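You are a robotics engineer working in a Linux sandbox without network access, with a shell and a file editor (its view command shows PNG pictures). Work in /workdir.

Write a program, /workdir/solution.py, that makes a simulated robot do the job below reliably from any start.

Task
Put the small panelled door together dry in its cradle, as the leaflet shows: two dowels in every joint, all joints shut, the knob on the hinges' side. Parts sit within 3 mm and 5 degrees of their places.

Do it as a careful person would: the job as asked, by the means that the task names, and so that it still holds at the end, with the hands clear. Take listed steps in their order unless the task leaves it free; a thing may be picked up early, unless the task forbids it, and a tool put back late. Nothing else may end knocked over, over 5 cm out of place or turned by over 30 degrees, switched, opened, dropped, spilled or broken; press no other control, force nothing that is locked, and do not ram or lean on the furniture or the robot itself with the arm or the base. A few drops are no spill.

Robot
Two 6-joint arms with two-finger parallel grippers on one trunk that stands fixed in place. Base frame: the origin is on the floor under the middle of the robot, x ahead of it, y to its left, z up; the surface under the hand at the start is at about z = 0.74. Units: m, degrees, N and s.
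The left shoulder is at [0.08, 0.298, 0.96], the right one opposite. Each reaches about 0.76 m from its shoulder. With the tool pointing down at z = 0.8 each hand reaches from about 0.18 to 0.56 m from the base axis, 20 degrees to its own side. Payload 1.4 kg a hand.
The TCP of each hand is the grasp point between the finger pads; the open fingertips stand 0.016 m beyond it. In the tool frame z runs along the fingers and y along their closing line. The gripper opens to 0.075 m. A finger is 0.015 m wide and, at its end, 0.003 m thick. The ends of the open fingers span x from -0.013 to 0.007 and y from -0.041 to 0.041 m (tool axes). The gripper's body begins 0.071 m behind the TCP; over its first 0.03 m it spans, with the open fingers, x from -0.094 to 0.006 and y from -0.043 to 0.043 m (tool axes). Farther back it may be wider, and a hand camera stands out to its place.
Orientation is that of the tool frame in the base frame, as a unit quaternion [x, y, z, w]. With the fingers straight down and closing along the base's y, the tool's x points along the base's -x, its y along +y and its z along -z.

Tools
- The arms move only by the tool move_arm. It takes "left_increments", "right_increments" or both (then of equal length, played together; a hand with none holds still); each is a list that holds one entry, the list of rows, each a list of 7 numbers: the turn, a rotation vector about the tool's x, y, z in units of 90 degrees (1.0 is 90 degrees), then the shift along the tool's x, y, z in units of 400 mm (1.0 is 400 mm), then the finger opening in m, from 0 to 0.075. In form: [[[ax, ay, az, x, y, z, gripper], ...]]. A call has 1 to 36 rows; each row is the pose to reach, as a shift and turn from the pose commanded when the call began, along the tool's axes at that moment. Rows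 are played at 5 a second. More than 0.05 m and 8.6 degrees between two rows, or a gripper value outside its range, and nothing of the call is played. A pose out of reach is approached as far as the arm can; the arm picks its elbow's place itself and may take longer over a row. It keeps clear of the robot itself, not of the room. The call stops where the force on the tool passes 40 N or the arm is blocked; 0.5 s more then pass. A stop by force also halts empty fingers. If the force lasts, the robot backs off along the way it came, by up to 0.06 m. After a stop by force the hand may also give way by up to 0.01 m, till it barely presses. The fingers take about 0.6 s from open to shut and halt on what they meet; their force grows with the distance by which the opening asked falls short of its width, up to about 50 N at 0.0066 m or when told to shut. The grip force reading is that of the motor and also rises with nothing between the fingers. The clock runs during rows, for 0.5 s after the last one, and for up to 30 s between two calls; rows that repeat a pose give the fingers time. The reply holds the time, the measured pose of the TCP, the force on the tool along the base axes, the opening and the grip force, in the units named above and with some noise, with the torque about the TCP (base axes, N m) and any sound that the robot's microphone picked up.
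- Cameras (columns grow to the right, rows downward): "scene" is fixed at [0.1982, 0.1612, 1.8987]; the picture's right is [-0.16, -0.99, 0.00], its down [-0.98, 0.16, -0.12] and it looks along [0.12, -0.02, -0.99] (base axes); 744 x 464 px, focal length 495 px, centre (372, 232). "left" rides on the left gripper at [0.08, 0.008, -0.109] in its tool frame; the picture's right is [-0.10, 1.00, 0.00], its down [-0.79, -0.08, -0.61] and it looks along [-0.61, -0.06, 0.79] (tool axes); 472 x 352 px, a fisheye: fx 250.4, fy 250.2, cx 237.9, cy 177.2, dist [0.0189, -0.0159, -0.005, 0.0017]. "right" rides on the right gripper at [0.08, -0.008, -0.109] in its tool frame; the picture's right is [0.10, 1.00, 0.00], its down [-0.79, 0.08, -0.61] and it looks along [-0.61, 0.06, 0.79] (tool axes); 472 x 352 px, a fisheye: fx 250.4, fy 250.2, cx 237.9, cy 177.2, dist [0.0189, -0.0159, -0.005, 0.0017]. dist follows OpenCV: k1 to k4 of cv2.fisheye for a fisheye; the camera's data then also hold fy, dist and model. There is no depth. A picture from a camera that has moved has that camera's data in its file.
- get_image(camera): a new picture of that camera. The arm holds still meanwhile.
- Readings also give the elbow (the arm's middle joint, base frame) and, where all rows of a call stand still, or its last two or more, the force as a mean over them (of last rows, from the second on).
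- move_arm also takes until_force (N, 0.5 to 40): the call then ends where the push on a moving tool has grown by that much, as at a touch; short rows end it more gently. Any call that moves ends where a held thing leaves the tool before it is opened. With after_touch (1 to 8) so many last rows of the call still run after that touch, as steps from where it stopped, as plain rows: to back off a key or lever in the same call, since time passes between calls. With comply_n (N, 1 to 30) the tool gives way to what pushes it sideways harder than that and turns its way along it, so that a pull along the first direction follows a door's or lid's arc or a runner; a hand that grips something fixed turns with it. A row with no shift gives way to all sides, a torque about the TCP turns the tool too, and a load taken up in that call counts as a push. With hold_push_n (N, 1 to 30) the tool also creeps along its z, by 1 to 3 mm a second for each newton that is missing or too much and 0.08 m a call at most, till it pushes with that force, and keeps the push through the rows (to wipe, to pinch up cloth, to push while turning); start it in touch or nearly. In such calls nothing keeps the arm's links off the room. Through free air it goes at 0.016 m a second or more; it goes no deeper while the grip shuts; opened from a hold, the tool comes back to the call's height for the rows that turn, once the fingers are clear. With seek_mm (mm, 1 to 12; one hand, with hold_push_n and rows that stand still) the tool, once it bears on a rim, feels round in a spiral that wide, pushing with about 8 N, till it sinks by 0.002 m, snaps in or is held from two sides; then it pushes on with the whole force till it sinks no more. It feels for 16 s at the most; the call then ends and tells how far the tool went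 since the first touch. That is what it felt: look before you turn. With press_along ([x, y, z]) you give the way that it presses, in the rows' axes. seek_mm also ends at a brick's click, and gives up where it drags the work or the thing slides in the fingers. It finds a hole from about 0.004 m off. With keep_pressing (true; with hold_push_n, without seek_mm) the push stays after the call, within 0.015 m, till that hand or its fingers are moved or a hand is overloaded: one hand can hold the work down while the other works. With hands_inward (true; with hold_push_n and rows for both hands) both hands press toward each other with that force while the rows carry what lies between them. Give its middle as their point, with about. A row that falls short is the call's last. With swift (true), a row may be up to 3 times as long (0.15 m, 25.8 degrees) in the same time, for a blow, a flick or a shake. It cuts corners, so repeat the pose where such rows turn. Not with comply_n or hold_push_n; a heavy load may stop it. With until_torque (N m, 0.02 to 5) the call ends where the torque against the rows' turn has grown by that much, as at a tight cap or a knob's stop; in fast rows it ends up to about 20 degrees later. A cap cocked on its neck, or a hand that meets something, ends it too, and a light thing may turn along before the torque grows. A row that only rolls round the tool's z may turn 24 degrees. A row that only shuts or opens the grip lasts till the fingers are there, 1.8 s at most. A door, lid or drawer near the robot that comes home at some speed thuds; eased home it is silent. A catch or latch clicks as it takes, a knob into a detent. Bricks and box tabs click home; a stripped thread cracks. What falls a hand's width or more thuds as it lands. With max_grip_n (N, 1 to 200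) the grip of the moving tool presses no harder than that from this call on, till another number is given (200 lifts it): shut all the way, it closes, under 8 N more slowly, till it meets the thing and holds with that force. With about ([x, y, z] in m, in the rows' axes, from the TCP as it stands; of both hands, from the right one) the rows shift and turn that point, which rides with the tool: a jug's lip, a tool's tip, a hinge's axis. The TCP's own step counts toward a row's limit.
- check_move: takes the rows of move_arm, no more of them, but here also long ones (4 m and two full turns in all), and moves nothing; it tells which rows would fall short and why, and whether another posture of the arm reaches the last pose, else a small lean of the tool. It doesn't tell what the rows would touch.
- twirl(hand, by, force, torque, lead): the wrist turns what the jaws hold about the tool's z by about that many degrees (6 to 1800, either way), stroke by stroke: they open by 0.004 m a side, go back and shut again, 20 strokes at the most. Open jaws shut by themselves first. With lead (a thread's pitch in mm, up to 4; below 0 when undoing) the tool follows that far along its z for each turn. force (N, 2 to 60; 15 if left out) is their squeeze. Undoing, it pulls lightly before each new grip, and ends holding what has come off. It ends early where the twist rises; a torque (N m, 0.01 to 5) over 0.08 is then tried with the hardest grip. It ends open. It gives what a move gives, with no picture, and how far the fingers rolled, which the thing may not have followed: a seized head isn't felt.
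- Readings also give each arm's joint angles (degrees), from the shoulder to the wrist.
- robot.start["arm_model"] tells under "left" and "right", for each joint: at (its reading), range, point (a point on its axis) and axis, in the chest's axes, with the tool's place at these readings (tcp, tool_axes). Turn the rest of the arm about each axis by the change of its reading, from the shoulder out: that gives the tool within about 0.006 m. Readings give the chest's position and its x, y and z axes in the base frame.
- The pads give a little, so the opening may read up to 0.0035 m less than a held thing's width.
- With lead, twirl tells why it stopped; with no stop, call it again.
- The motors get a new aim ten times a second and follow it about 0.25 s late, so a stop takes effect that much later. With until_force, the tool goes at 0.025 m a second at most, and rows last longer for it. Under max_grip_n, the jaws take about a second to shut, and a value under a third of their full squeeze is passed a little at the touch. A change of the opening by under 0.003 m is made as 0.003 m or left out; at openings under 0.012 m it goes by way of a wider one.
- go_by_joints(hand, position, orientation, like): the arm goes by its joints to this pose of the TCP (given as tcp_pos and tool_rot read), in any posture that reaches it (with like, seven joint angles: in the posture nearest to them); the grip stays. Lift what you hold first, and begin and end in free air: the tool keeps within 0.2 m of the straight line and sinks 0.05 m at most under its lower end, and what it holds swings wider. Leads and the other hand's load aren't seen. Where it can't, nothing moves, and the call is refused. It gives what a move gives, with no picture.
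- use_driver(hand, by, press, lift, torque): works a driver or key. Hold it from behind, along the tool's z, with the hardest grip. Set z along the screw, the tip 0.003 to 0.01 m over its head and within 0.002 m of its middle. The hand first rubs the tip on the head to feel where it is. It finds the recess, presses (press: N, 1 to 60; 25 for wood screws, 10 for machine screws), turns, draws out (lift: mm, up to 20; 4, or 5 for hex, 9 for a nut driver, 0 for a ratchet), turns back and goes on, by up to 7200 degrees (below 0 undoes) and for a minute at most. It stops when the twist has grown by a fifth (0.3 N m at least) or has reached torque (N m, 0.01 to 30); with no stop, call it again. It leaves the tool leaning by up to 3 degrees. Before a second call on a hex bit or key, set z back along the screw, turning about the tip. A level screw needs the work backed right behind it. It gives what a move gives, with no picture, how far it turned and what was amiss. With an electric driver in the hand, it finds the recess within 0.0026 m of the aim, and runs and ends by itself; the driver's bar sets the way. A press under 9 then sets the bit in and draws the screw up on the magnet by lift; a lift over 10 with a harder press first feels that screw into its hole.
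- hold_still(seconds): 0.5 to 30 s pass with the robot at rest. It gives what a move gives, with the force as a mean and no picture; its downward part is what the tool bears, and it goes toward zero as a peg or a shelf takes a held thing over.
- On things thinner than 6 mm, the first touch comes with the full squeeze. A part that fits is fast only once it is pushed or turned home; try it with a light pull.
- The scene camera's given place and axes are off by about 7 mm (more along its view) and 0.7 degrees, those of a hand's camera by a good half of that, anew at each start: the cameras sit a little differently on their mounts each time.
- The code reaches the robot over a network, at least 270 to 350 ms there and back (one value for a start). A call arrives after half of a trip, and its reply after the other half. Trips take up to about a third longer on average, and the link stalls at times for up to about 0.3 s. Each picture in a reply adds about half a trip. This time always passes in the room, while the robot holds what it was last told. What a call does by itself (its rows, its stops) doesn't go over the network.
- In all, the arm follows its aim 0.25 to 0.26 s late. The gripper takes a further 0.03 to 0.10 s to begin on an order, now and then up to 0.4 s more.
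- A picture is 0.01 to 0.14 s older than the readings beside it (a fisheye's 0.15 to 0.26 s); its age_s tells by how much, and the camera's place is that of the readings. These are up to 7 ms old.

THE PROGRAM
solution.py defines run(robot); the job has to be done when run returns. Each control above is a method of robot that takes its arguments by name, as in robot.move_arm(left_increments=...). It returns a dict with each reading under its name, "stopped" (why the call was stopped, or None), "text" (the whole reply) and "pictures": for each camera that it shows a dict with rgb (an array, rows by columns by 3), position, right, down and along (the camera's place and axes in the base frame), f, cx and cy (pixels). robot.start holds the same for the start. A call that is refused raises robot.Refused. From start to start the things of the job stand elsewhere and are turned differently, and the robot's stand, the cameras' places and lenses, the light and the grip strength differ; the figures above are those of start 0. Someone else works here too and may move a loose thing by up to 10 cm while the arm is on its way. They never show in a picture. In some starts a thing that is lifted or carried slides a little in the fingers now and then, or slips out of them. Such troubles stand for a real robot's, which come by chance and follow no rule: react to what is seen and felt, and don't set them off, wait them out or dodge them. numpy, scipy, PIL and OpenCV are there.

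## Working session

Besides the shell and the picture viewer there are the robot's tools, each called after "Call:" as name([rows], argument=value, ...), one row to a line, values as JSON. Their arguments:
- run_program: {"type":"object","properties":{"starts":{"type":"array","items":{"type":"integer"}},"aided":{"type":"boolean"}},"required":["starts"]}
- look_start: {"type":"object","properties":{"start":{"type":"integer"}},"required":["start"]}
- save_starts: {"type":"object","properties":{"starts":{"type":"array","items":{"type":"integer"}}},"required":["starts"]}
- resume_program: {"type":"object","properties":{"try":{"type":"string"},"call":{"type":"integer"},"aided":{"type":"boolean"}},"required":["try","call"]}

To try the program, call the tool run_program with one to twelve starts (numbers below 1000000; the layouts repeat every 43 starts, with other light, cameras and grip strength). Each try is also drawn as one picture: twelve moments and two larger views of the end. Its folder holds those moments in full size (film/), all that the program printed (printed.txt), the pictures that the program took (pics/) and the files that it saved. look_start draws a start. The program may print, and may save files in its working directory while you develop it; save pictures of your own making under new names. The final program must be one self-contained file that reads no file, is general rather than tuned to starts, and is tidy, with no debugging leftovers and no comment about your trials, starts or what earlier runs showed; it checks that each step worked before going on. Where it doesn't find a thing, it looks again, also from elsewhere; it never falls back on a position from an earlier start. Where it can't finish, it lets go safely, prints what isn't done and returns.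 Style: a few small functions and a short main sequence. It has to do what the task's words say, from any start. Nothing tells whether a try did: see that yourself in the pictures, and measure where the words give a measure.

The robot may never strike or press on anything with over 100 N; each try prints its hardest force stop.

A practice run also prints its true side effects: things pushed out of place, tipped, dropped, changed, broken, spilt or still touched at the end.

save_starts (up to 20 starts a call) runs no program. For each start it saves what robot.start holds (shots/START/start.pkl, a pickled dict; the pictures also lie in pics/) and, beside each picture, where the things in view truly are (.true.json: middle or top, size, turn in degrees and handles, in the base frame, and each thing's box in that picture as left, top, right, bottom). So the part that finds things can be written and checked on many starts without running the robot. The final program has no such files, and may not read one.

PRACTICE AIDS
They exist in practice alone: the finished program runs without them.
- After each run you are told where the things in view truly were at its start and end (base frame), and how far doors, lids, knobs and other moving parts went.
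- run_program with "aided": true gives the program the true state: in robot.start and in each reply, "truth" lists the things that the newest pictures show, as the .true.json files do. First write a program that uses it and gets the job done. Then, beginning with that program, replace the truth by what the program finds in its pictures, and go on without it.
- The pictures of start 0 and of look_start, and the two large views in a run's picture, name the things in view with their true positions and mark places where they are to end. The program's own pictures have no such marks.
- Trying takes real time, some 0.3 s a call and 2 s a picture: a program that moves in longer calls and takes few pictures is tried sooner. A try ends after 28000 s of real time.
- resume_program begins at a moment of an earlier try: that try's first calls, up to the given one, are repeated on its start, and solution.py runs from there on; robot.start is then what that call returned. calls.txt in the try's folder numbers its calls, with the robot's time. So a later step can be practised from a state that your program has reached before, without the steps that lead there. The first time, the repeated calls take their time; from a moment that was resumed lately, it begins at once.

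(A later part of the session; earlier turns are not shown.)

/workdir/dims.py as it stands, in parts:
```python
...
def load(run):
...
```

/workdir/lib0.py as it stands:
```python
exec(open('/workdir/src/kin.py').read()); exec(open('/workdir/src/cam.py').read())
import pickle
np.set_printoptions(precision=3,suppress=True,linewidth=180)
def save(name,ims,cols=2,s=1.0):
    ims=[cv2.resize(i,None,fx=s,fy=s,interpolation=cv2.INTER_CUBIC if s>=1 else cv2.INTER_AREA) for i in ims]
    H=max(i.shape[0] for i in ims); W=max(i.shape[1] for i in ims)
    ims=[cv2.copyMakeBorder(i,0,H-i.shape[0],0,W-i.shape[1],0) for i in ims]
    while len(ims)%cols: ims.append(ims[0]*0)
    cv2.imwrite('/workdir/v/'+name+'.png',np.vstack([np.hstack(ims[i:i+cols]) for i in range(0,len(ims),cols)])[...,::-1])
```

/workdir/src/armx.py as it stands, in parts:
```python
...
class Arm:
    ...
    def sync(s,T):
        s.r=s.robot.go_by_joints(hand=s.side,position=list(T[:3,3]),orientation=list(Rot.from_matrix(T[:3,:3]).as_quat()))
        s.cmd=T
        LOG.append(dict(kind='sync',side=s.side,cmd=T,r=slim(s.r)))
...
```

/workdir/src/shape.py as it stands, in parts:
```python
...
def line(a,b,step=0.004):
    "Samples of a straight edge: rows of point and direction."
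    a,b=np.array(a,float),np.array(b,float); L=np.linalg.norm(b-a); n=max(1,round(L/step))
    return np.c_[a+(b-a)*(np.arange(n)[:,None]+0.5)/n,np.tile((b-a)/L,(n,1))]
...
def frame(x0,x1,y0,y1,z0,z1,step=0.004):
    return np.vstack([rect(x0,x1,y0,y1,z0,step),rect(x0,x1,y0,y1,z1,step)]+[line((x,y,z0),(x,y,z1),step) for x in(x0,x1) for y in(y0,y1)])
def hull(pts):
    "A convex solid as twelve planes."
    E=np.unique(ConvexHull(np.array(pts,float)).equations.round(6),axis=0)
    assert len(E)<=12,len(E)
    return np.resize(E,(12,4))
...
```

```bash
cd /workdir; mkdir -p old; mv src/* old/; sed -i 's#/workdir/src/#/workdir/old/#g' lib0.py
cat > src/a_geom.py <<'EOF'
"""Puts the small panelled door together in its cradle.

All places are kept in the bench frame: origin on the table under the middle of the cradle, y along the
cradle, z up. Things are found and followed by fitting their edges to the pictures.
"""
from dataclasses import dataclass
from functools import cached_property, lru_cache
from itertools import product

import cv2
import numpy as np
from scipy import ndimage
from scipy.optimize import least_squares
from scipy.spatial import ConvexHull
from scipy.spatial.transform import Rotation

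MM = 0.001
DEG = np.pi / 180
UP = np.array([0.0, 0.0, 1.0])


class Trouble(Exception):
    """A step did not work."""


# ---------------------------------------------------------------- poses

def rx(a):
    c, s = np.cos(a), np.sin(a)
    return np.array([[1, 0, 0], [0, c, -s], [0, s, c]])


def ry(a):
    c, s = np.cos(a), np.sin(a)
    return np.array([[c, 0, s], [0, 1, 0], [-s, 0, c]])


def rz(a):
    c, s = np.cos(a), np.sin(a)
    return np.array([[c, -s, 0], [s, c, 0], [0, 0, 1]])


def pose(R=np.eye(3), p=(0, 0, 0)):
    T = np.eye(4)
    T[:3, :3], T[:3, 3] = R, p
    return T


def inv(T):
    return pose(T[:3, :3].T, -T[:3, :3].T @ T[:3, 3])


def twist(x):
    """The pose for a shift and a rotation vector."""
    return pose(cv2.Rodrigues(np.array(x[3:], float))[0], x[:3])


def untwist(T):
    return np.r_[T[:3, 3], Rotation.from_matrix(T[:3, :3]).as_rotvec()]


def offset(A, B):
    """Shift and rotation vector that lead from A to B, in the outer axes."""
    return untwist(pose(B[:3, :3] @ A[:3, :3].T, B[:3, 3] - A[:3, 3]))


def shifted(T, d):
    return pose(T[:3, :3], T[:3, 3] + d)


def carry(T, points):
    return np.asarray(points) @ T[:3, :3].T + T[:3, 3]


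def length(v):
    return np.linalg.norm(v, axis=-1)


def pointing(yaw, pitch, roll=0.0):
    """Tool axes: fingers down, leaning by pitch towards the heading yaw."""
    return rz(yaw) @ ry(-pitch) @ rx(roll) @ np.diag([-1.0, 1.0, -1.0])


# ---------------------------------------------------------------- an arm, from its foot

JOINT_LOW = np.array([-148, -88, -70, -178, -88, -118]) * DEG
JOINT_HIGH = np.array([148, 118, 85, -2, 88, 118]) * DEG
WRIST_TO_TCP = np.array([0.044, 0, 0.1663])


def links(q):
    """The tool's pose, a point on each joint's axis, and these axes."""
    turret = rz(q[0])
    shoulder = turret @ [0.02, 0, 0]
    elbow = shoulder + turret @ ry(q[1]) @ [0, 0, 0.264]
    wrist = elbow + turret @ ry(q[1] + q[2]) @ [0.245, 0, 0.06]
    pitched = turret @ ry(q[1] + q[2] + q[3])
    centre = wrist + pitched @ [0, 0, -0.074]
    R = pitched @ rx(q[4]) @ rz(q[5]) @ pointing(0, 0)
    return (pose(R, centre + R @ WRIST_TO_TCP), np.array([0 * UP, shoulder, elbow, wrist, centre, centre]),
            np.array([UP, turret[:, 1], turret[:, 1], turret[:, 1], pitched[:, 0], -R[:, 2]]))


def forward(q):
    return links(q)[0]


def jacobian(q):
    T, points, axes = links(q)
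    return np.vstack([np.cross(axes, T[:3, 3] - points).T, axes.T])


def inverse(T):
    """Joint angles for a tool pose; the elbow is straight where the pose is too far."""
    centre = T[:3, 3] - T[:3, :3] @ WRIST_TO_TCP
    turn = np.arctan2(centre[1], centre[0])
    M = rz(-turn) @ T[:3, :3] @ pointing(0, 0)
    pitch = np.arctan2(M[0, 2], M[2, 2])
    out = np.hypot(*centre[:2]) - 0.02 + 0.074 * np.sin(pitch)
    high = centre[2] + 0.074 * np.cos(pitch)
    upper, lower = 0.264, np.hypot(0.245, 0.06)
    bend = np.arccos(np.clip((out ** 2 + high ** 2 - upper ** 2 - lower ** 2) / (2 * upper * lower), -1, 1))
    shoulder = np.arctan2(out, high) - np.arctan2(lower * np.sin(bend), upper + lower * np.cos(bend))
    elbow = bend - np.arctan2(0.245, 0.06)
    return np.array([turn, shoulder, elbow, pitch - shoulder - elbow,
                     np.arcsin(np.clip(-M[1, 2], -1, 1)), np.arctan2(M[1, 0], M[1, 1])])


def room(q):
    """The least angle that any joint has left."""
    return min((q - JOINT_LOW).min(), (JOINT_HIGH - q).min())


def weight_torques(q):
    """About what each joint bears of the arm's own weight."""
    T, points, axes = links(q)
    centres = np.vstack([(points[1:5] + points[2:6]) / 2, carry(T, [-0.035, 0, -0.095])])
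    weights = np.outer([14.4, 9.6, 4.6, 3.9, 7.4], -UP)
    return np.array([np.cross(centres - points[j], weights)[max(j - 1, 0):].sum(0) @ axes[j] for j in range(6)])


# ---------------------------------------------------------------- shapes, given in mm

def line(a, b, step=4):
    """Samples of a straight edge: rows of point and direction."""
    a, span = np.array(a, float), np.subtract(b, a)
    n = max(1, round(length(span) / step))
    return np.c_[(a + span * (np.arange(n)[:, None] + 0.5) / n) * MM, np.tile(span / length(span), (n, 1))]


def chain(points, step=4):
    return np.vstack([line(a, b, step) for a, b in zip(points, points[1:])])


def rectangle(x0, x1, y0, y1, z, step=4):
    return chain([(x0, y0, z), (x1, y0, z), (x1, y1, z), (x0, y1, z), (x0, y0, z)], step)


def ring(x, y, z, radius, n=14):
    a = (np.arange(n) + 0.5) * 2 * np.pi / n
    return np.c_[np.c_[x + radius * np.cos(a), y + radius * np.sin(a), z + 0 * a] * MM, -np.sin(a), np.cos(a), 0 * a]


def box_edges(x0, x1, y0, y1, z0, z1, step=4):
    posts = [line((x, y, z0), (x, y, z1), step) for x in (x0, x1) for y in (y0, y1)]
    return np.vstack([rectangle(x0, x1, y0, y1, z0, step), rectangle(x0, x1, y0, y1, z1, step), *posts])


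def hull(points):
    """A convex solid as twelve planes."""
    return np.resize(np.unique(ConvexHull(np.array(points) * MM).equations.round(6), axis=0), (12, 4))


def box(x0, x1, y0, y1, z0, z1):
    return hull(list(product((x0, x1), (y0, y1), (z0, z1))))


def rod(x, y, radius, z0, z1):
    return hull([(x + radius * np.cos(a), y + radius * np.sin(a), z)
                 for a in np.arange(10) * np.pi / 5 for z in (z0, z1)])


def distance(solids, points):
    """How far each point lies from the nearest solid at least; below zero inside."""
    return (solids[..., :3] @ points.T + solids[..., 3:]).max(1).min(0)


def hidden(eye, points, solids, grown):
    """Which points lie behind the solids when these are grown by so much?"""
    out = np.zeros(len(points), bool)
    for planes in solids:
        rate = planes[:, :3] @ (points - eye).T
        rate[rate == 0] = 1e-12
        meets = (grown - planes[:, :3] @ eye - planes[:, 3])[:, None] / rate
        out |= np.where(rate < 0, meets, 0).max(0).clip(0) < np.where(rate < 0, 1, meets).min(0).clip(None, 1)
    return out


class Shape:
    """Convex solids, the edges that show in pictures, and points that outline it for clearances."""

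    def __init__(self, boxes, edges=None, solids=(), outline=()):
        self.solids = np.array([box(*b) for b in boxes] + list(solids))
        self.edges = np.vstack(edges or [box_edges(*b) for b in boxes])
        self.points = np.vstack([box_edges(*b, step=5) for b in boxes] + list(outline))[:, :3]


HOLES = [joint + side for joint in (-125, 0, 125) for side in (-11, 11)]
RACK_HOLES = [(19.7 + x, -325.3 + y) for x in (-22.5, 22.5) for y in range(-90, 91, 36)]
STILE_TOP, RAIL_TOP = 45, 155


def bench_shape():
    """The cradle with the hinge stile, the dowel rack and the table's rim."""
    boxes = [(-12, 12, -150, 150, 0, STILE_TOP), (-23, 63.2, -435.3, -215.5, 0, 22)]
    edges = [rectangle(-12, 12, -150, 150, STILE_TOP, 6), rectangle(-23, 63.2, -435.3, -215.5, 22, 7),
             rectangle(-255, 415.5, -605.5, 602, 0, 20)]
    edges += [ring(0, y, STILE_TOP, 5.1) for y in HOLES] + [ring(x, y, 22, 5.4, 8) for x, y in RACK_HOLES]
    for s in (-1, 1):
        boxes += [(-40, 40, s * 151, s * 170, 0, 28.2), (s * 28.2, s * 40, -170, 170, 0, 6)]
        edges += [rectangle(-3, 3, s * 19.2, s * 106, STILE_TOP, 7)]
        edges += [line((-40, s * 170, z), (40, s * 170, z), 6) for z in (0, 28.2)]
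        for t, (near, far) in product((-1, 1), ((33.1, 57), (126.3, 170))):
            boxes += [(t * 13, t * 40, s * near, s * far, 0, 28.2)]
            top = [(13, near), (40, near), (40, far)] + [(13, far)] * (far < 170)
            edges += [chain([(t * x, s * y, 28.2) for x, y in top], 6)]
            edges += [line((t * 40, s * y, 6), (t * 40, s * y, 28.2), 6) for y in (near, far)]
        edges += [line((s * x, a, 6), (s * x, a + 66, 6), 7) for x in (28.2, 40) for a in (-125, -33, 59)]
    return Shape(boxes, edges)


def rail_shape(grooves):
    edges = [box_edges(-12, 12, -25, 25, -55, 55, 3)] + [ring(0, y, z, 5.1) for y in (-11, 11) for z in (-55, 55)]
    for s, z in product(grooves, (-55, 55)):
        edges += [chain([(-3, s * 25, z), (-3, s * 19, z), (3, s * 19, z), (3, s * 25, z)], 2),
                  line((np.sign(z) * 3, s * 25, -55), (np.sign(z) * 3, s * 25, 55))]
    return Shape([(-12, 12, -25, 25, -55, 55)], edges)


SHAPES = {
    'bench': bench_shape(),
    'dowel': Shape([], [ring(0, 0, z, 4.5, 12) for z in (-20, 20)], [rod(0, 0, 5.1, -20, 20)],
                   [ring(0, 0, z, 5, 8) for z in range(-20, 21, 5)]),
    'end rail': rail_shape([1]),
    'middle rail': rail_shape([-1, 1]),
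    'panel': Shape([(-2.5, 2.5, -43, 43, -60, 60)]),
    'knob stile': Shape([(-12, 12, -150, 150, -22.5, 22.5), (-34, -12, -11, 11, -11, 11)],
                        [box_edges(-12, 12, -150, 150, -22.5, 22.5, 5)]),
    'stand': Shape([(-25, 25, -115, 115, 0, 20)]),
    'leaflet and tin': Shape([(285, 375, 450, 540, 0, 120)], None,
                             [hull([(x, y, z) for x, z in ((170, 0), (300, 300), (430, 300), (430, 0))
                                    for y in (-600, -50)])]),
}

FINGER_BACK = [(13.5, 3.0), (6.5, 4.3), (-7.5, 6.9), (-12.5, 8.1), (-17.5, 10.0), (-27.5, 14.0), (-47.5, 22.6)]


@lru_cache(None)
def gripper_shape(opening):
    """The gripper with its camera at an opening given in mm."""
    solids, outline, edges = [], [], []
    for s in (-1, 1):
        def section(z, thick):
            return [(x, s * (opening / 2 + y), z) for x, y in ((6.7, 0), (6.7, thick), (z - 18, thick), (z - 18, 0))]
        for a, b in (((16, 3), (-12, 8)), ((-12, 8), (-52, 25)), ((-52, 25), (-71, 26))):
            solids += [hull(section(*a) + section(*b))]
            outline += [line(p, q) for p, q in zip(section(*a), section(*b))]
        outline += [chain(section(16, 3) + section(16, 3)[:1], 3)]
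        edges += [chain([(6.5, s * (opening / 2 + y), z) for z, y in FINGER_BACK], 2),
                  line((-11.3, s * opening / 2, 5), (-31.4, s * (opening / 2 + 1.2), -14), 2),
                  line((6.5, s * (opening / 2 + 1), 15.5), (6.5, s * (opening / 2 + 2), 15.5), 0.15)]
    boxes = [(-94, 7, -45, 45, -101, -66), (-90, 0, -45, 45, -210, -101), (0, 65, -15, 15, -150, -118),
             (65, 108, -25, 25, -145, -100)]
    shape = Shape([], edges, solids + [box(*b) for b in boxes], outline + [box_edges(*b, step=9) for b in boxes])
    shape.seen = shape.solids[:-2]
    return shape


@dataclass(eq=False)
class Thing:
    kind: str
    T: np.ndarray
    opening: int = 0

    @property
    def shape(self):
        return gripper_shape(self.opening) if self.kind == 'gripper' else SHAPES[self.kind]

    @property
    def at(self):
        return self.T[:3, 3]

    def solids(self):
        return self.shape.solids @ inv(self.T)

    def points(self):
        return carry(self.T, self.shape.points)

    def edges(self, eye):
        """Its edge samples that face an eye, in its own frame."""
        edges, eye = self.shape.edges, carry(inv(self.T), eye)
        if self.kind == 'gripper':
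            return edges
        if self.kind == 'dowel':
            x, y = 5 * eye[:2] / max(length(eye[:2]), 1e-9)
            edges = np.vstack([edges] + [line((s * y, -s * x, -18), (s * y, -s * x, 18), 2.5) for s in (-1, 1)])
        return edges[~hidden(eye, edges[:, :3], self.shape.solids, -0.7 * MM)]

EOF
cat > src/b_see.py <<'EOF'

# ---------------------------------------------------------------- pictures

class View:
    """A picture with its camera's pose T, and the gripper that shows in it."""

    def __init__(self, picture, T, gripper=None):
        self.rgb, self.T, self.gripper = np.asarray(picture['rgb']), T, gripper
        self.focal = np.array([picture['f'], picture.get('fy', picture['f'])])
        self.centre = np.array([picture['cx'], picture['cy']])
        self.fisheye = picture.get('dist')

    @property
    def eye(self):
        return self.T[:3, 3]

    @cached_property
    def tones(self):
        """Brightness and red minus blue, in linear light."""
        light = cv2.GaussianBlur((self.rgb.astype(np.float32) / 255 + 0.02) ** 2, (0, 0), 0.6)
        return np.dstack([light.mean(-1), 1.3 * (light[..., 0] - light[..., 2])])

    @cached_property
    def warmth(self):
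        """Below zero on the blue table, above on wood."""
        colour = cv2.GaussianBlur(self.rgb.astype(np.float32), (0, 0), 0.7) + 6
        return np.log(colour[..., 0] / colour[..., 2])

    def project(self, points, T=None):
        T = self.T if T is None else T
        local = (points - T[:3, 3]) @ T[:3, :3]
        if self.fisheye is None:
            return local[..., :2] / local[..., 2:] * self.focal + self.centre
        off_axis = np.maximum(np.hypot(local[..., 0], local[..., 1]), 1e-9)
        angle = np.minimum(np.arctan2(off_axis, local[..., 2]), 1.5)
        radius = angle * np.polyval([*self.fisheye[::-1], 1], angle ** 2)
        return local[..., :2] * (radius / off_axis)[..., None] * self.focal + self.centre

    def shows(self, uv):
        inside = np.all((uv > 4) & (uv < np.array(self.rgb.shape[1::-1]) - 5), axis=-1)
        return inside if self.fisheye is None else inside & (length(uv - self.centre) < 255)

    def blockers(self, things):
        solids = [t.solids() for t in things]
        if self.gripper:
            solids.append(self.gripper.shape.seen @ inv(self.gripper.T))
        return np.concatenate(solids or [np.zeros((0, 12, 4))])

    def open_edges(self, thing, others):
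        """The thing's edge samples that this view can see."""
        edges = thing.edges(self.eye)
        edges = edges[self.shows(self.project(carry(thing.T, edges[:, :3])))]
        if thing.kind == 'gripper' or not len(edges):
            return edges
        points = carry(thing.T, edges[:, :3])
        points += (self.eye - points) * (2.5 * MM / length(self.eye - points))[:, None]
        return edges[~hidden(self.eye, points, self.blockers([t for t in others if t is not thing]), 0.8 * MM)]

    def find_edges(self, points, directions, reach):
        """Per edge sample: pixels that it moves across per metre, pixels to the edge found, and its strength."""
        uv = self.project(points)
        rates = np.stack([self.project(points + 1e-4 * axis) - uv for axis in np.eye(3)], -1) / 1e-4
        along = (rates @ directions[..., None])[..., 0]
        along /= length(along)[:, None] + 1e-9
        across, steps = along[:, ::-1] * [1, -1], np.arange(-reach - 1, reach + 1.01, 0.5)
        strip = uv[:, None] + steps[:, None] * across[:, None]
        profile = sum(sample(self.tones, strip + k * along[:, None], cv2.INTER_CUBIC) for k in (-1, 0, 1)) / 3
        slope = 4 * length(profile[:, 2:] - profile[:, :-2]) / profile[..., 0].mean(1)[:, None].clip(1e-3) ** 0.75
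        before, here, after, steps = slope[:, :-2], slope[:, 1:-1], slope[:, 2:], steps[2:-2]
        peaks = here * ((here >= before) & (here > after))
        best = np.arange(len(uv)), (np.minimum(peaks, 1 + 0.2 * peaks) * np.exp(-1.5 * (steps / reach) ** 2)).argmax(1)
        fine = (before - after)[best] / np.minimum((before - 2 * here + after)[best], -1e-6)
        return (across[:, None] @ rates)[:, 0], steps[best[1]] + 0.25 * fine.clip(-1, 1), peaks[best]


def sample(image, uv, how=cv2.INTER_LINEAR):
    return cv2.remap(image, uv.astype(np.float32), None, how, borderMode=cv2.BORDER_REPLICATE)


@dataclass
class Fit:
    T: np.ndarray
    information: np.ndarray
    support: float
    samples: int


def spread(*sigmas):
    """Standard deviations of a pose, from three in mm and three in degrees."""
    return np.maximum(np.array(sigmas, float), 1e-3) * ([MM] * 3 + [DEG] * 3)


def align(thing, views, others, sigma, pivot=None, reaches=(4, 3, 2, 1.5)):
    """Fits a thing's edges to the views. It may move by about sigma in the axes of the pivot."""
    pivot = thing.T if pivot is None else pivot
    seen = [(view, edges) for view in views if len(edges := view.open_edges(thing, others))]
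    x, T = np.zeros(6), thing.T
    if not seen:
        return Fit(T, np.zeros((6, 6)), 0.0, 0)
    for reach in reaches:
        found = []
        for view, edges in seen:
            points = carry(T, edges[:, :3])
            rates, gap, strength = view.find_edges(points, edges[:, 3:] @ T[:3, :3].T, reach)
            turning = np.cross(points - carry(pivot, x[:3]), rates)
            found.append(np.c_[rates @ pivot[:3, :3], turning @ pivot[:3, :3], gap, strength])
        found = np.vstack(found)
        J, gap, trust = found[:, :6], found[:, 6], np.clip(2 * found[:, 7] - 0.4, 0, 1)
        step = np.zeros(6)
        for width in (0.8, 0.5, 0.3, 0.25):
            weight = 4 * trust / (1 + ((gap - J @ step) / (width * reach)) ** 2) ** 2
            information = J.T @ (weight[:, None] * J)
            step = np.linalg.solve(information + np.diag(sigma ** -2.0), J.T @ (weight * gap) - x / sigma ** 2)
        x += step
        T = pivot @ twist(x) @ inv(pivot) @ thing.T
    return Fit(T, information, np.mean(trust * (abs(gap - J @ step) < 0.6)), len(gap))


BENCH = Thing('bench', np.eye(4))


def locate(view, others, sigma, reaches=(4, 3, 2, 1.5)):
    """Corrects a view's pose by the edges of the bench."""
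    fit = align(BENCH, [view], others, sigma, view.T, reaches)
    view.T = inv(fit.T) @ view.T
    if view.gripper:
        view.gripper.T = inv(fit.T) @ view.gripper.T
    return fit


def bench_pattern():
    """Points on the cradle and the rack (+1) and on the table just beside them (-1)."""
    wood = [rectangle(-8, 8, -145, 145, STILE_TOP, 15), rectangle(-18, 58, -430, -220, 22, 15)]
    wood += [rectangle(-35, 35, s * 131, s * 165, 28, 12) for s in (-1, 1)]
    table = [rectangle(-50, 50, -180, 180, 14, 15), rectangle(-33, 73, -445, -205, 12, 15)]
    wood, table = np.vstack(wood)[:, :3], np.vstack(table)[:, :3]
    return np.vstack([wood, table]), np.r_[np.ones(len(wood)) / len(wood), -np.ones(len(table)) / len(table)]


def best_pose(view, poses):
    """Of these camera poses, the one that lays the bench's pattern best on the picture."""
    points, signs = bench_pattern()
    if view.gripper:
        free = ~hidden(view.eye, points, view.blockers([]), 0)
        points, signs = points[free], signs[free]
    wood = cv2.GaussianBlur(np.clip(4 * view.warmth, -1, 1), (0, 0), 1.5)
    uv = np.array([view.project(points, T) for T in poses])
    return poses[np.argmax((sample(wood, uv) * view.shows(uv)) @ signs)]


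def camera_pose(picture):
    axes = np.array([picture['right'], picture['down'], picture['along']]).T
    return pose(Rotation.from_matrix(axes).as_matrix(), picture['position'])


def find_bench(picture, table_height=0.74):
    """The bench's pose in the base frame, roughly, and the scene picture as a located view."""
    given = camera_pose(picture)
    view = View(picture, given)

    def seen_from(places):
        return [inv(pose(rz(a), (x, y, table_height))) @ given for x, y, a in places]
    places = product(np.arange(0.28, 0.68, 0.012), np.arange(-0.25, 0.35, 0.012), np.arange(-12, 13, 3) * DEG)
    x, y, _, _, _, a = untwist(given @ inv(best_pose(view, seen_from(places))))
    near = np.arange(-4, 5)
    view.T = best_pose(view, seen_from(product(x + 3 * MM * near, y + 3 * MM * near, a + 0.7 * DEG * near)))
    bench = given @ inv(view.T)
    if locate(view, [], spread(20, 20, 20, 1, 1, 1), (5, 4, 3, 2, 1.5)).support < 0.4:
        raise Trouble('the cradle is not to be seen')
    return bench, view

EOF
cat > src/c_hand.py <<'EOF'

# ---------------------------------------------------------------- a hand

# The model of an arm: foot (6), joint zeros (6), sag per torque (6), play (6), camera on its mount (6).
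MODEL_SPREAD = np.r_[spread(20, 20, 3, 0.3, 0.3, 2), np.array([0.01, 2, 2, 2, 3, 1]) * DEG,
                     np.array([0.001, 0.15, 0.3, 0.8, 1.0, 0.5]) * DEG, np.array([0.1, 0.02, 0.02, 0.03, 0.1, 0.1]) * DEG,
                     spread(4, 4, 9, 0.5, 0.5, 0.5)]
JOINT_SCATTER = np.array([0.06, 0.03, 0.04, 0.07, 0.12, 0.15]) * DEG
PLAY = 0.14 * DEG


class Hand:
    """An arm with its gripper and camera. Its readings are turned into true poses by a model fitted to pictures."""

    def __init__(self, robot, side):
        self.robot, self.side, self.sign = robot, side, 1 if side == 'left' else -1
        self.foot = pose(p=(0.06, 0.3 * self.sign, 0.96))
        self.stand = self.foot
        self.model, self.trim, self.sightings, self.finger_fits = np.zeros(30), np.zeros(6), [], []
        self.opening, self.lag, self.q = 0.075, np.zeros(6), None
        self.read(robot.start)
        self.aim = self.q
        self.mount = inv(self.foot @ forward(self.q)) @ camera_pose(robot.start['pictures'][side])

    def read(self, reply):
        R = Rotation.from_quat(reply[f'{self.side}_tool_rot']).as_matrix()
        q = inverse(inv(self.foot) @ pose(R, reply[f'{self.side}_tcp_pos']))
        if self.q is not None:
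            self.lag = np.clip(self.lag + (q - self.q) / PLAY, -1, 1)
        self.q, self.reply = q, reply
        self.gap = reply[f'{self.side}_opening']
        self.force = np.array(reply[f'{self.side}_wrist_force'])

    @staticmethod
    def bend(model, torques, lag):
        """True joint angles less the read ones."""
        return model[6:12] + model[12:18] * torques + model[18:24] * lag

    @property
    def base(self):
        return self.stand @ twist(self.model[:6])

    @property
    def camera(self):
        return self.mount @ twist(self.model[24:])

    def tool_at(self, q):
        return self.base @ forward(q + self.bend(self.model, weight_torques(q), self.lag) + self.trim)

    @property
    def tool(self):
        return self.tool_at(self.q)

    def joints_for(self, T):
        """The readings at which the tool truly has this pose."""
        q = inverse(inv(self.base) @ T)
        return q - self.bend(self.model, weight_torques(q), self.lag) - self.trim

    def gripper(self, T=None, opening=None):
        opening = self.gap if opening is None else opening
        return Thing('gripper', self.tool if T is None else T, round(opening / MM))

    def play_rows(self, joints, **options):
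        """Moves through these joint angles, one row each."""
        for first in range(0, len(joints), 36):
            back = inv(forward(self.aim))
            rows = [untwist(back @ forward(q)) for q in joints[first:first + 36]]
            rows = [[*map(float, row[3:] / (90 * DEG)), *map(float, row[:3] / 0.4), self.opening] for row in rows]
            self.read(self.robot.move_arm(**{f'{self.side}_increments': [rows]}, **options))
            self.aim = joints[first:first + 36][-1]
            if self.reply['stopped']:
                print('STOPPED', self.reply['text'])
                self.aim = self.q
                raise Trouble(f"the {self.side} arm was stopped: {self.reply['stopped']}")

    def travel(self, waypoints, step=0.04, rest=1):
        """Moves by the joints through the waypoints, in rows of at most step that ease in and out."""
        joints, last = [], self.aim
        for q in waypoints:
            poses = [forward(last + (q - last) * k / 8) for k in range(9)]
            moves = np.array([offset(a, b) for a, b in zip(poses, poses[1:])])
            need = 8 * max(length(moves[:, :3]).max() / step, length(moves[:, 3:]).max() / (8 * DEG))
            n = max(1, int(np.ceil(1.3 * need)))
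            share = np.arange(1, n + 1) / n
            joints += [last + (q - last) * (s - 0.29 * np.sin(2 * np.pi * s) / (2 * np.pi)) for s in share]
            last = q
        self.play_rows(joints + [last] * rest)

    def go_by_joints(self, q):
        T = self.foot @ forward(q)
        self.read(self.robot.go_by_joints(hand=self.side, position=T[:3, 3].tolist(),
                                          orientation=Rotation.from_matrix(T[:3, :3]).as_quat().tolist()))
        self.aim = q

    def parked(self):
        return inverse(pose(pointing(self.sign * 60 * DEG, 0), (0.08, 0.19 * self.sign, 0.04)))

    def set_opening(self, opening, **options):
        self.opening = float(opening)
        self.play_rows([self.aim] * 2, **options)

    def picture(self):
        picture = self.robot.get_image(camera=self.side)['pictures'][self.side]
        return View(picture, self.tool @ self.camera, self.gripper())

    def fit_fingers(self, view):
        """Notes where the fingers show, which tells how the camera sits on its mount."""
        fingers = self.gripper(view.T @ inv(self.camera))
        if not self.finger_fits:
            dark = cv2.GaussianBlur(np.log(view.rgb.max(-1).astype(np.float32) + 10), (0, 0), 1)
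            outside, inside = (carry(fingers.T, fingers.shape.edges[:, :3]) + d for d in self.finger_rims(fingers))
            poses = [view.T @ pose(p=np.array(d) * MM) for d in product(range(-12, 13, 2), range(-12, 13, 2),
                                                                       range(-27, 28, 3))]
            contrast = [sample(dark, np.array([view.project(p, T) for T in poses])).mean(1) for p in (outside, inside)]
            fingers.T = view.T @ inv(poses[np.argmax(contrast[0] - contrast[1])]) @ fingers.T
        fit = align(fingers, [view], [], spread(5, 5, 9, 0.4, 0.4, 0.4), view.T)
        if fit.support > 0.5:
            self.finger_fits.append((inv(fit.T) @ view.T, np.linalg.cholesky(fit.information / 4 + np.eye(6)).T))
        return fit

    @staticmethod
    def finger_rims(fingers):
        """Shifts that take the fingers' edge samples just off the fingers and just onto them."""
        edges = fingers.shape.edges
        outward = np.sign(edges[:, 1] * edges[:, 0])[:, None] * fingers.T[:3, 1]
        return 1.5 * MM * outward, -1.5 * MM * outward

    def note(self, view, fit):
        """Keeps a located view for the model."""
        axes = view.T[:3, :3]
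        tool = self.base @ forward(self.q)
        rates = np.kron(np.eye(2), self.base[:3, :3]) @ jacobian(self.q)
        rates[:3] += np.cross(rates[3:].T, view.eye - tool[:3, 3]).T
        rates = np.kron(np.eye(2), axes.T) @ rates * JOINT_SCATTER
        doubt = 2 * np.linalg.inv(fit.information + np.eye(6)) + rates @ rates.T
        self.sightings.append((self.q, weight_torques(self.q), self.lag, view.T, np.linalg.inv(np.linalg.cholesky(doubt))))

    def refit(self):
        def misfit(model):
            base, camera = self.stand @ twist(model[:6]), self.mount @ twist(model[24:])
            parts = [weight @ untwist(inv(T) @ base @ forward(q + self.bend(model, torques, lag)) @ camera)
                     for q, torques, lag, T, weight in self.sightings]
            parts += [weight @ untwist(inv(T) @ camera) for T, weight in self.finger_fits]
            return np.concatenate([*parts, model / MODEL_SPREAD])
        fit = least_squares(misfit, self.model, x_scale=MODEL_SPREAD, loss='soft_l1', f_scale=2, max_nfev=6)
        self.model, self.trim = fit.x, np.zeros(6)
        return fit

    def look_from_afar(self, others):
        """A picture for the survey. It is searched for the bench and improves the model."""
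        view = self.picture()
        fingers = self.fit_fingers(view)
        if len(self.finger_fits) == 1:
            self.refit()
            view.T = self.tool @ self.camera
        wide = 7 if not self.sightings else 3 if len(self.sightings) < 4 else 1
        turns = product(*[np.arange(-n, n + 0.01, s) * DEG for n, s in ((wide, 0.7), (wide, 0.7), (0.8 * wide, 0.8))])
        view.T = best_pose(view, [view.T @ twist([0, 0, 0, *turn]) for turn in turns])
        view.gripper.T = view.T @ inv(self.camera)
        fit = locate(view, others, spread(*[4 * wide] * 3, *[0.7 * wide] * 3), (2 + wide, 1 + wide, 4, 3, 2, 1.5))
        print(self.side, 'fingers %.2f bench %.2f %d' % (fingers.support, fit.support, fit.samples),
              (untwist(inv(self.tool @ self.camera) @ view.T) / spread(1, 1, 1, 1, 1, 1)).round(1))
        if fit.support < 0.4 or fit.samples < 100:
            return None
        self.note(view, fit)
        self.refit()
        return view

EOF
cat > src/d_survey.py <<'EOF'

# ---------------------------------------------------------------- the survey

# Where each hand looks from: a point on the bench, and the tool's yaw, pitch and roll in degrees.
LOOKOUTS = {
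    'left': [((0, 0), (-25, -10, 0)), ((0, -60), (-90, -5, 0)), ((0, 30), (-85, -15, 25)), ((0, 20), (70, -30, 0)),
             ((-90, 60), (-50, -25, -15)), ((60, 200), (0, 5, 10)), ((30, 380), (40, -5, 0)),
             ((-100, 330), (10, -25, 0)), ((-60, 300), (-70, -15, -10)), ((100, 300), (85, -10, -30))],
    'right': [((0, -160), (20, -10, 0)), ((0, -60), (90, -5, 0)), ((20, -60), (85, -20, -25)),
              ((-90, -150), (45, -25, 15)), ((80, -280), (0, 5, -10)), ((-80, -380), (-15, -25, 0)),
              ((30, -330), (-80, -20, 20)), ((0, -330), (80, -20, -20))],
}


def lookout(hand, target, angles, height=0.19):
    """Joint angles that aim the camera at a point of the bench from high up, or as near to that as the arm gets."""
    R = pointing(*np.array(angles) * DEG)
    sight = R @ (-0.5, 0, 0.866)
    eye = np.array([*target, 0]) * MM + sight * (height + 0.11) / sight[2]
    place = eye - R @ hand.mount[:3, 3]
    place[2] = max(place[2], height)
    outward = (place - hand.base[:3, 3]) * (1, 1, 0)
    for back in sorted(np.arange(-0.2, 0.4, 0.01), key=abs):
        q = hand.joints_for(pose(R, place - back * outward / length(outward)))
        if room(q) > 4 * DEG and length(forward(q)[:2, 3]) > 0.15:
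            return q
    return None


def tour(hand):
    views = []
    for k, (target, angles) in enumerate(LOOKOUTS[hand.side]):
        q = lookout(hand, target, angles)
        if q is None:
            print('no lookout', k)
            continue
        hand.opening = 0.03 if k % 4 == 1 else 0.075
        hand.travel([q], rest=2)
        views.append(hand.look_from_afar([]))
    hand.travel([hand.parked()])
    return [view for view in views if view]

EOF
cat > src/x_collect.py <<'EOF'

import pickle, time
def run(robot):
    np.set_printoptions(precision=2, suppress=True, linewidth=160)
    hands = [Hand(robot, side) for side in ('left', 'right')]
    for hand in hands:
        hand.go_by_joints(hand.parked())
    bench, scene = find_bench(robot.get_image(camera='scene')['pictures']['scene'])
    views = [scene]
    for hand in hands:
        hand.stand = inv(bench) @ hand.foot
        views += tour(hand)
    state = dict(views=[dict(rgb=v.rgb, T=v.T, focal=v.focal, centre=v.centre, fisheye=v.fisheye, gripper=v.gripper and (v.gripper.T, v.gripper.opening)) for v in views],
                 hands=[{k: v for k, v in h.__dict__.items() if k not in ('robot', 'reply')} for h in hands], bench=bench)
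    pickle.dump(state, open('state.pkl', 'wb'))
    print('\n' * 3000, len(views), 'views', time.process_time())
EOF
cat > lib.py <<'EOF'
import glob,pickle,json,sys,time
for f in sorted(glob.glob('/workdir/src/[a-w]_*.py')): exec(compile(open(f).read(),f,'exec'))
np.set_printoptions(precision=2,suppress=True,linewidth=180)
def save(name,ims,cols=2,s=1.0):
    ims=[cv2.resize(i,None,fx=s,fy=s,interpolation=cv2.INTER_CUBIC if s>=1 else cv2.INTER_AREA) for i in ims]
    H=max(i.shape[0] for i in ims); W=max(i.shape[1] for i in ims)
    ims=[cv2.copyMakeBorder(i,0,H-i.shape[0],0,W-i.shape[1],0) for i in ims]
    while len(ims)%cols: ims.append(ims[0]*0)
    cv2.imwrite('/workdir/v/'+name+'.png',np.vstack([np.hstack(ims[i:i+cols]) for i in range(0,len(ims),cols)])[...,::-1])
def mkview(d):
    v=View.__new__(View); v.__dict__=dict(d); v.gripper=d['gripper'] and Thing('gripper',*d['gripper']); return v
def overlay(v,things,s=2,col=(255,0,0),others=None):
    im=cv2.resize(v.rgb,None,fx=s,fy=s,interpolation=cv2.INTER_CUBIC)
    for t in things:
        e=v.open_edges(t,[o for o in (others or things) if o.kind!='gripper'])
        for u in v.project(carry(t.T,e[:,:3])): cv2.circle(im,tuple((((u+.5)*s-.5)*16).astype(int)),10,col,-1,shift=4)
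    return im
EOF
python3 - <<'EOF'
from lib import *
class R: pass
for s in (0,2,32,36,38):
    d=pickle.load(open(f'shots/{s}/start.pkl','rb')); r=R(); r.start=d
    t=time.time()
    try: b,v=find_bench(d['pictures']['scene'])
    except Trouble as e: print(e); continue
    print(s,untwist(b),round(time.time()-t,1))
    for side in LOOKOUTS:
        h=Hand(r,side); h.stand=inv(b)@h.foot
        f=h.fit_fingers(View(d['pictures'][side],h.tool@h.camera,h.gripper())); h.refit(); print(side,f.support.round(2),h.model[24:]/spread(1,1,1,1,1,1))
        qs=[h.parked()]+[lookout(h,*l) for l in LOOKOUTS[side]]+[h.parked()]
        print([None if q is None else tuple((h.tool_at(q)[:3,3]*100).round().astype(int).tolist()) for q in qs])
        qs=[q for q in qs if q is not None]
        print('  low',[int(min(h.gripper(h.tool_at(a+(b_-a)*k/10)).points()[:,2].min() for k in range(11))*1000) for a,b_ in zip(qs,qs[1:])],np.degrees(room(h.parked())).round())
EOF
```

```text
0 [ 0.51  0.22  0.74  0.   -0.   -0.01] 0.5
left 0.84 [-0.38 -0.97 -4.47  0.03 -0.02  0.01]
[(-37, 27, 26), (-11, 2, 19), (-1, 1, 19), (-9, 7, 19), (-9, 4, 19), (-27, 8, 19), (-6, 15, 20), (-12, 27, 19), (-26, 21, 19), (-11, 30, 19), (0, 24, 20), (-37, 27, 26)]
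  low [173, 172, 159, 136, 165, 165, 173, 171, 167, 139, 163] 8.0
right 0.8 [ 2.05  0.8  -0.39 -0.03  0.09 -0.01]
[(-36, -71, 26), (-18, -29, 19), (-14, -25, 19), (-18, -22, 19), (-30, -39, 19), (-12, -29, 20), (-21, -43, 19), (-2, -32, 19), (-7, -34, 19), (-36, -71, 26)]
  low [173, 172, 160, 158, 165, 169, 143, 130, 162] 8.0
2 [0.38 0.08 0.74 0.   0.   0.  ] 0.4
left 0.8 [ 0.04 -0.75 -4.45  0.02 -0.01 -0.02]
[(-24, 41, 26), (-5, 1, 19), (-1, 1, 19), (-9, 7, 19), (1, 3, 19), (-15, 13, 19), (-6, 16, 20), (-2, 33, 19), (-12, 31, 19), (-5, 34, 19), (0, 24, 20), (-24, 41, 26)]
  low [173, 171, 159, 138, 159, 165, 173, 168, 167, 143, 163] 8.0
right 0.83 [ 1.41 -2.11 -1.26  0.06  0.1   0.08]
[(-24, -57, 26), (-5, -17, 19), (-1, -13, 19), (-6, -8, 19), (-16, -25, 19), (-4, -23, 20), (-9, -37, 19), (-2, -32, 19), (-7, -34, 19), (-24, -57, 26)]
  low [173, 171, 160, 158, 165, 167, 153, 131, 162] 8.0
32 [ 0.55 -0.09  0.74  0.    0.   -0.01] 0.4
left 0.86 [-1.08 -0.08  2.59 -0.01  0.    0.09]
[(-41, 58, 26), (-22, 16, 19), (-17, 13, 19), (-12, 9, 19), (-7, 9, 19), (-34, 28, 19), (-13, 19, 20), (-9, 34, 19), (-27, 35, 19), (-19, 35, 19), (0, 24, 20), (-41, 58, 26)]
  low [173, 172, 159, 131, 165, 165, 173, 171, 167, 136, 163] 8.0
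right 0.84 [ 3.34  2.62  5.48 -0.08  0.14 -0.02]
[(-40, -40, 26), (-14, -18, 19), (-5, -14, 19), (-6, -8, 19), (-31, -20, 19), (-4, -23, 20), (-28, -29, 19), (-2, -32, 19), (-7, -34, 19), (-40, -40, 26)]
  low [173, 172, 160, 150, 165, 171, 153, 133, 162] 8.0
36 [ 0.56  0.13  0.74  0.   -0.    0.01] 0.4
left 0.84 [ 2.3  -2.52 -3.29  0.07  0.06 -0.09]
[(-41, 36, 26), (-17, 6, 19), (-8, 3, 19), (-9, 7, 19), (-9, 6, 19), (-32, 14, 19), (-6, 16, 20), (-12, 30, 19), (-28, 25, 19), (-15, 30, 19), (0, 24, 20), (-41, 36, 26)]
  low [173, 172, 159, 133, 165, 165, 173, 171, 167, 138, 163] 8.0
right 0.79 [ 0.48 -0.38 -4.08  0.02  0.01 -0.02]
[(-42, -62, 26), (-21, -26, 19), (-14, -21, 19), (-14, -14, 19), (-34, -33, 19), (-12, -27, 20), (-28, -40, 19), (-2, -32, 19), (-7, -34, 19), (-42, -62, 26)]
  low [173, 172, 160, 159, 165, 170, 145, 129, 162] 8.0
38 [ 0.55  0.12  0.74  0.   -0.   -0.01] 0.4
left 0.9 [ 2.72  0.78 -1.47 -0.03  0.1  -0.03]
[(-41, 37, 26), (-17, 6, 19), (-8, 4, 19), (-9, 7, 19), (-8, 6, 19), (-32, 14, 19), (-6, 16, 20), (-12, 30, 19), (-29, 25, 19), (-15, 30, 19), (0, 24, 20), (-41, 37, 26)]
  low [173, 172, 159, 133, 165, 165, 173, 171, 167, 138, 163] 8.0
right 0.84 [ 2.81 -0.04  4.13  0.    0.11 -0.01]
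[(-40, -61, 26), (-19, -25, 19), (-13, -20, 19), (-13, -14, 19), (-33, -33, 19), (-10, -26, 20), (-26, -39, 19), (-2, -32, 19), (-7, -34, 19), (-40, -61, 26)]
  low [173, 172, 160, 159, 165, 170, 145, 129, 162] 8.0
```

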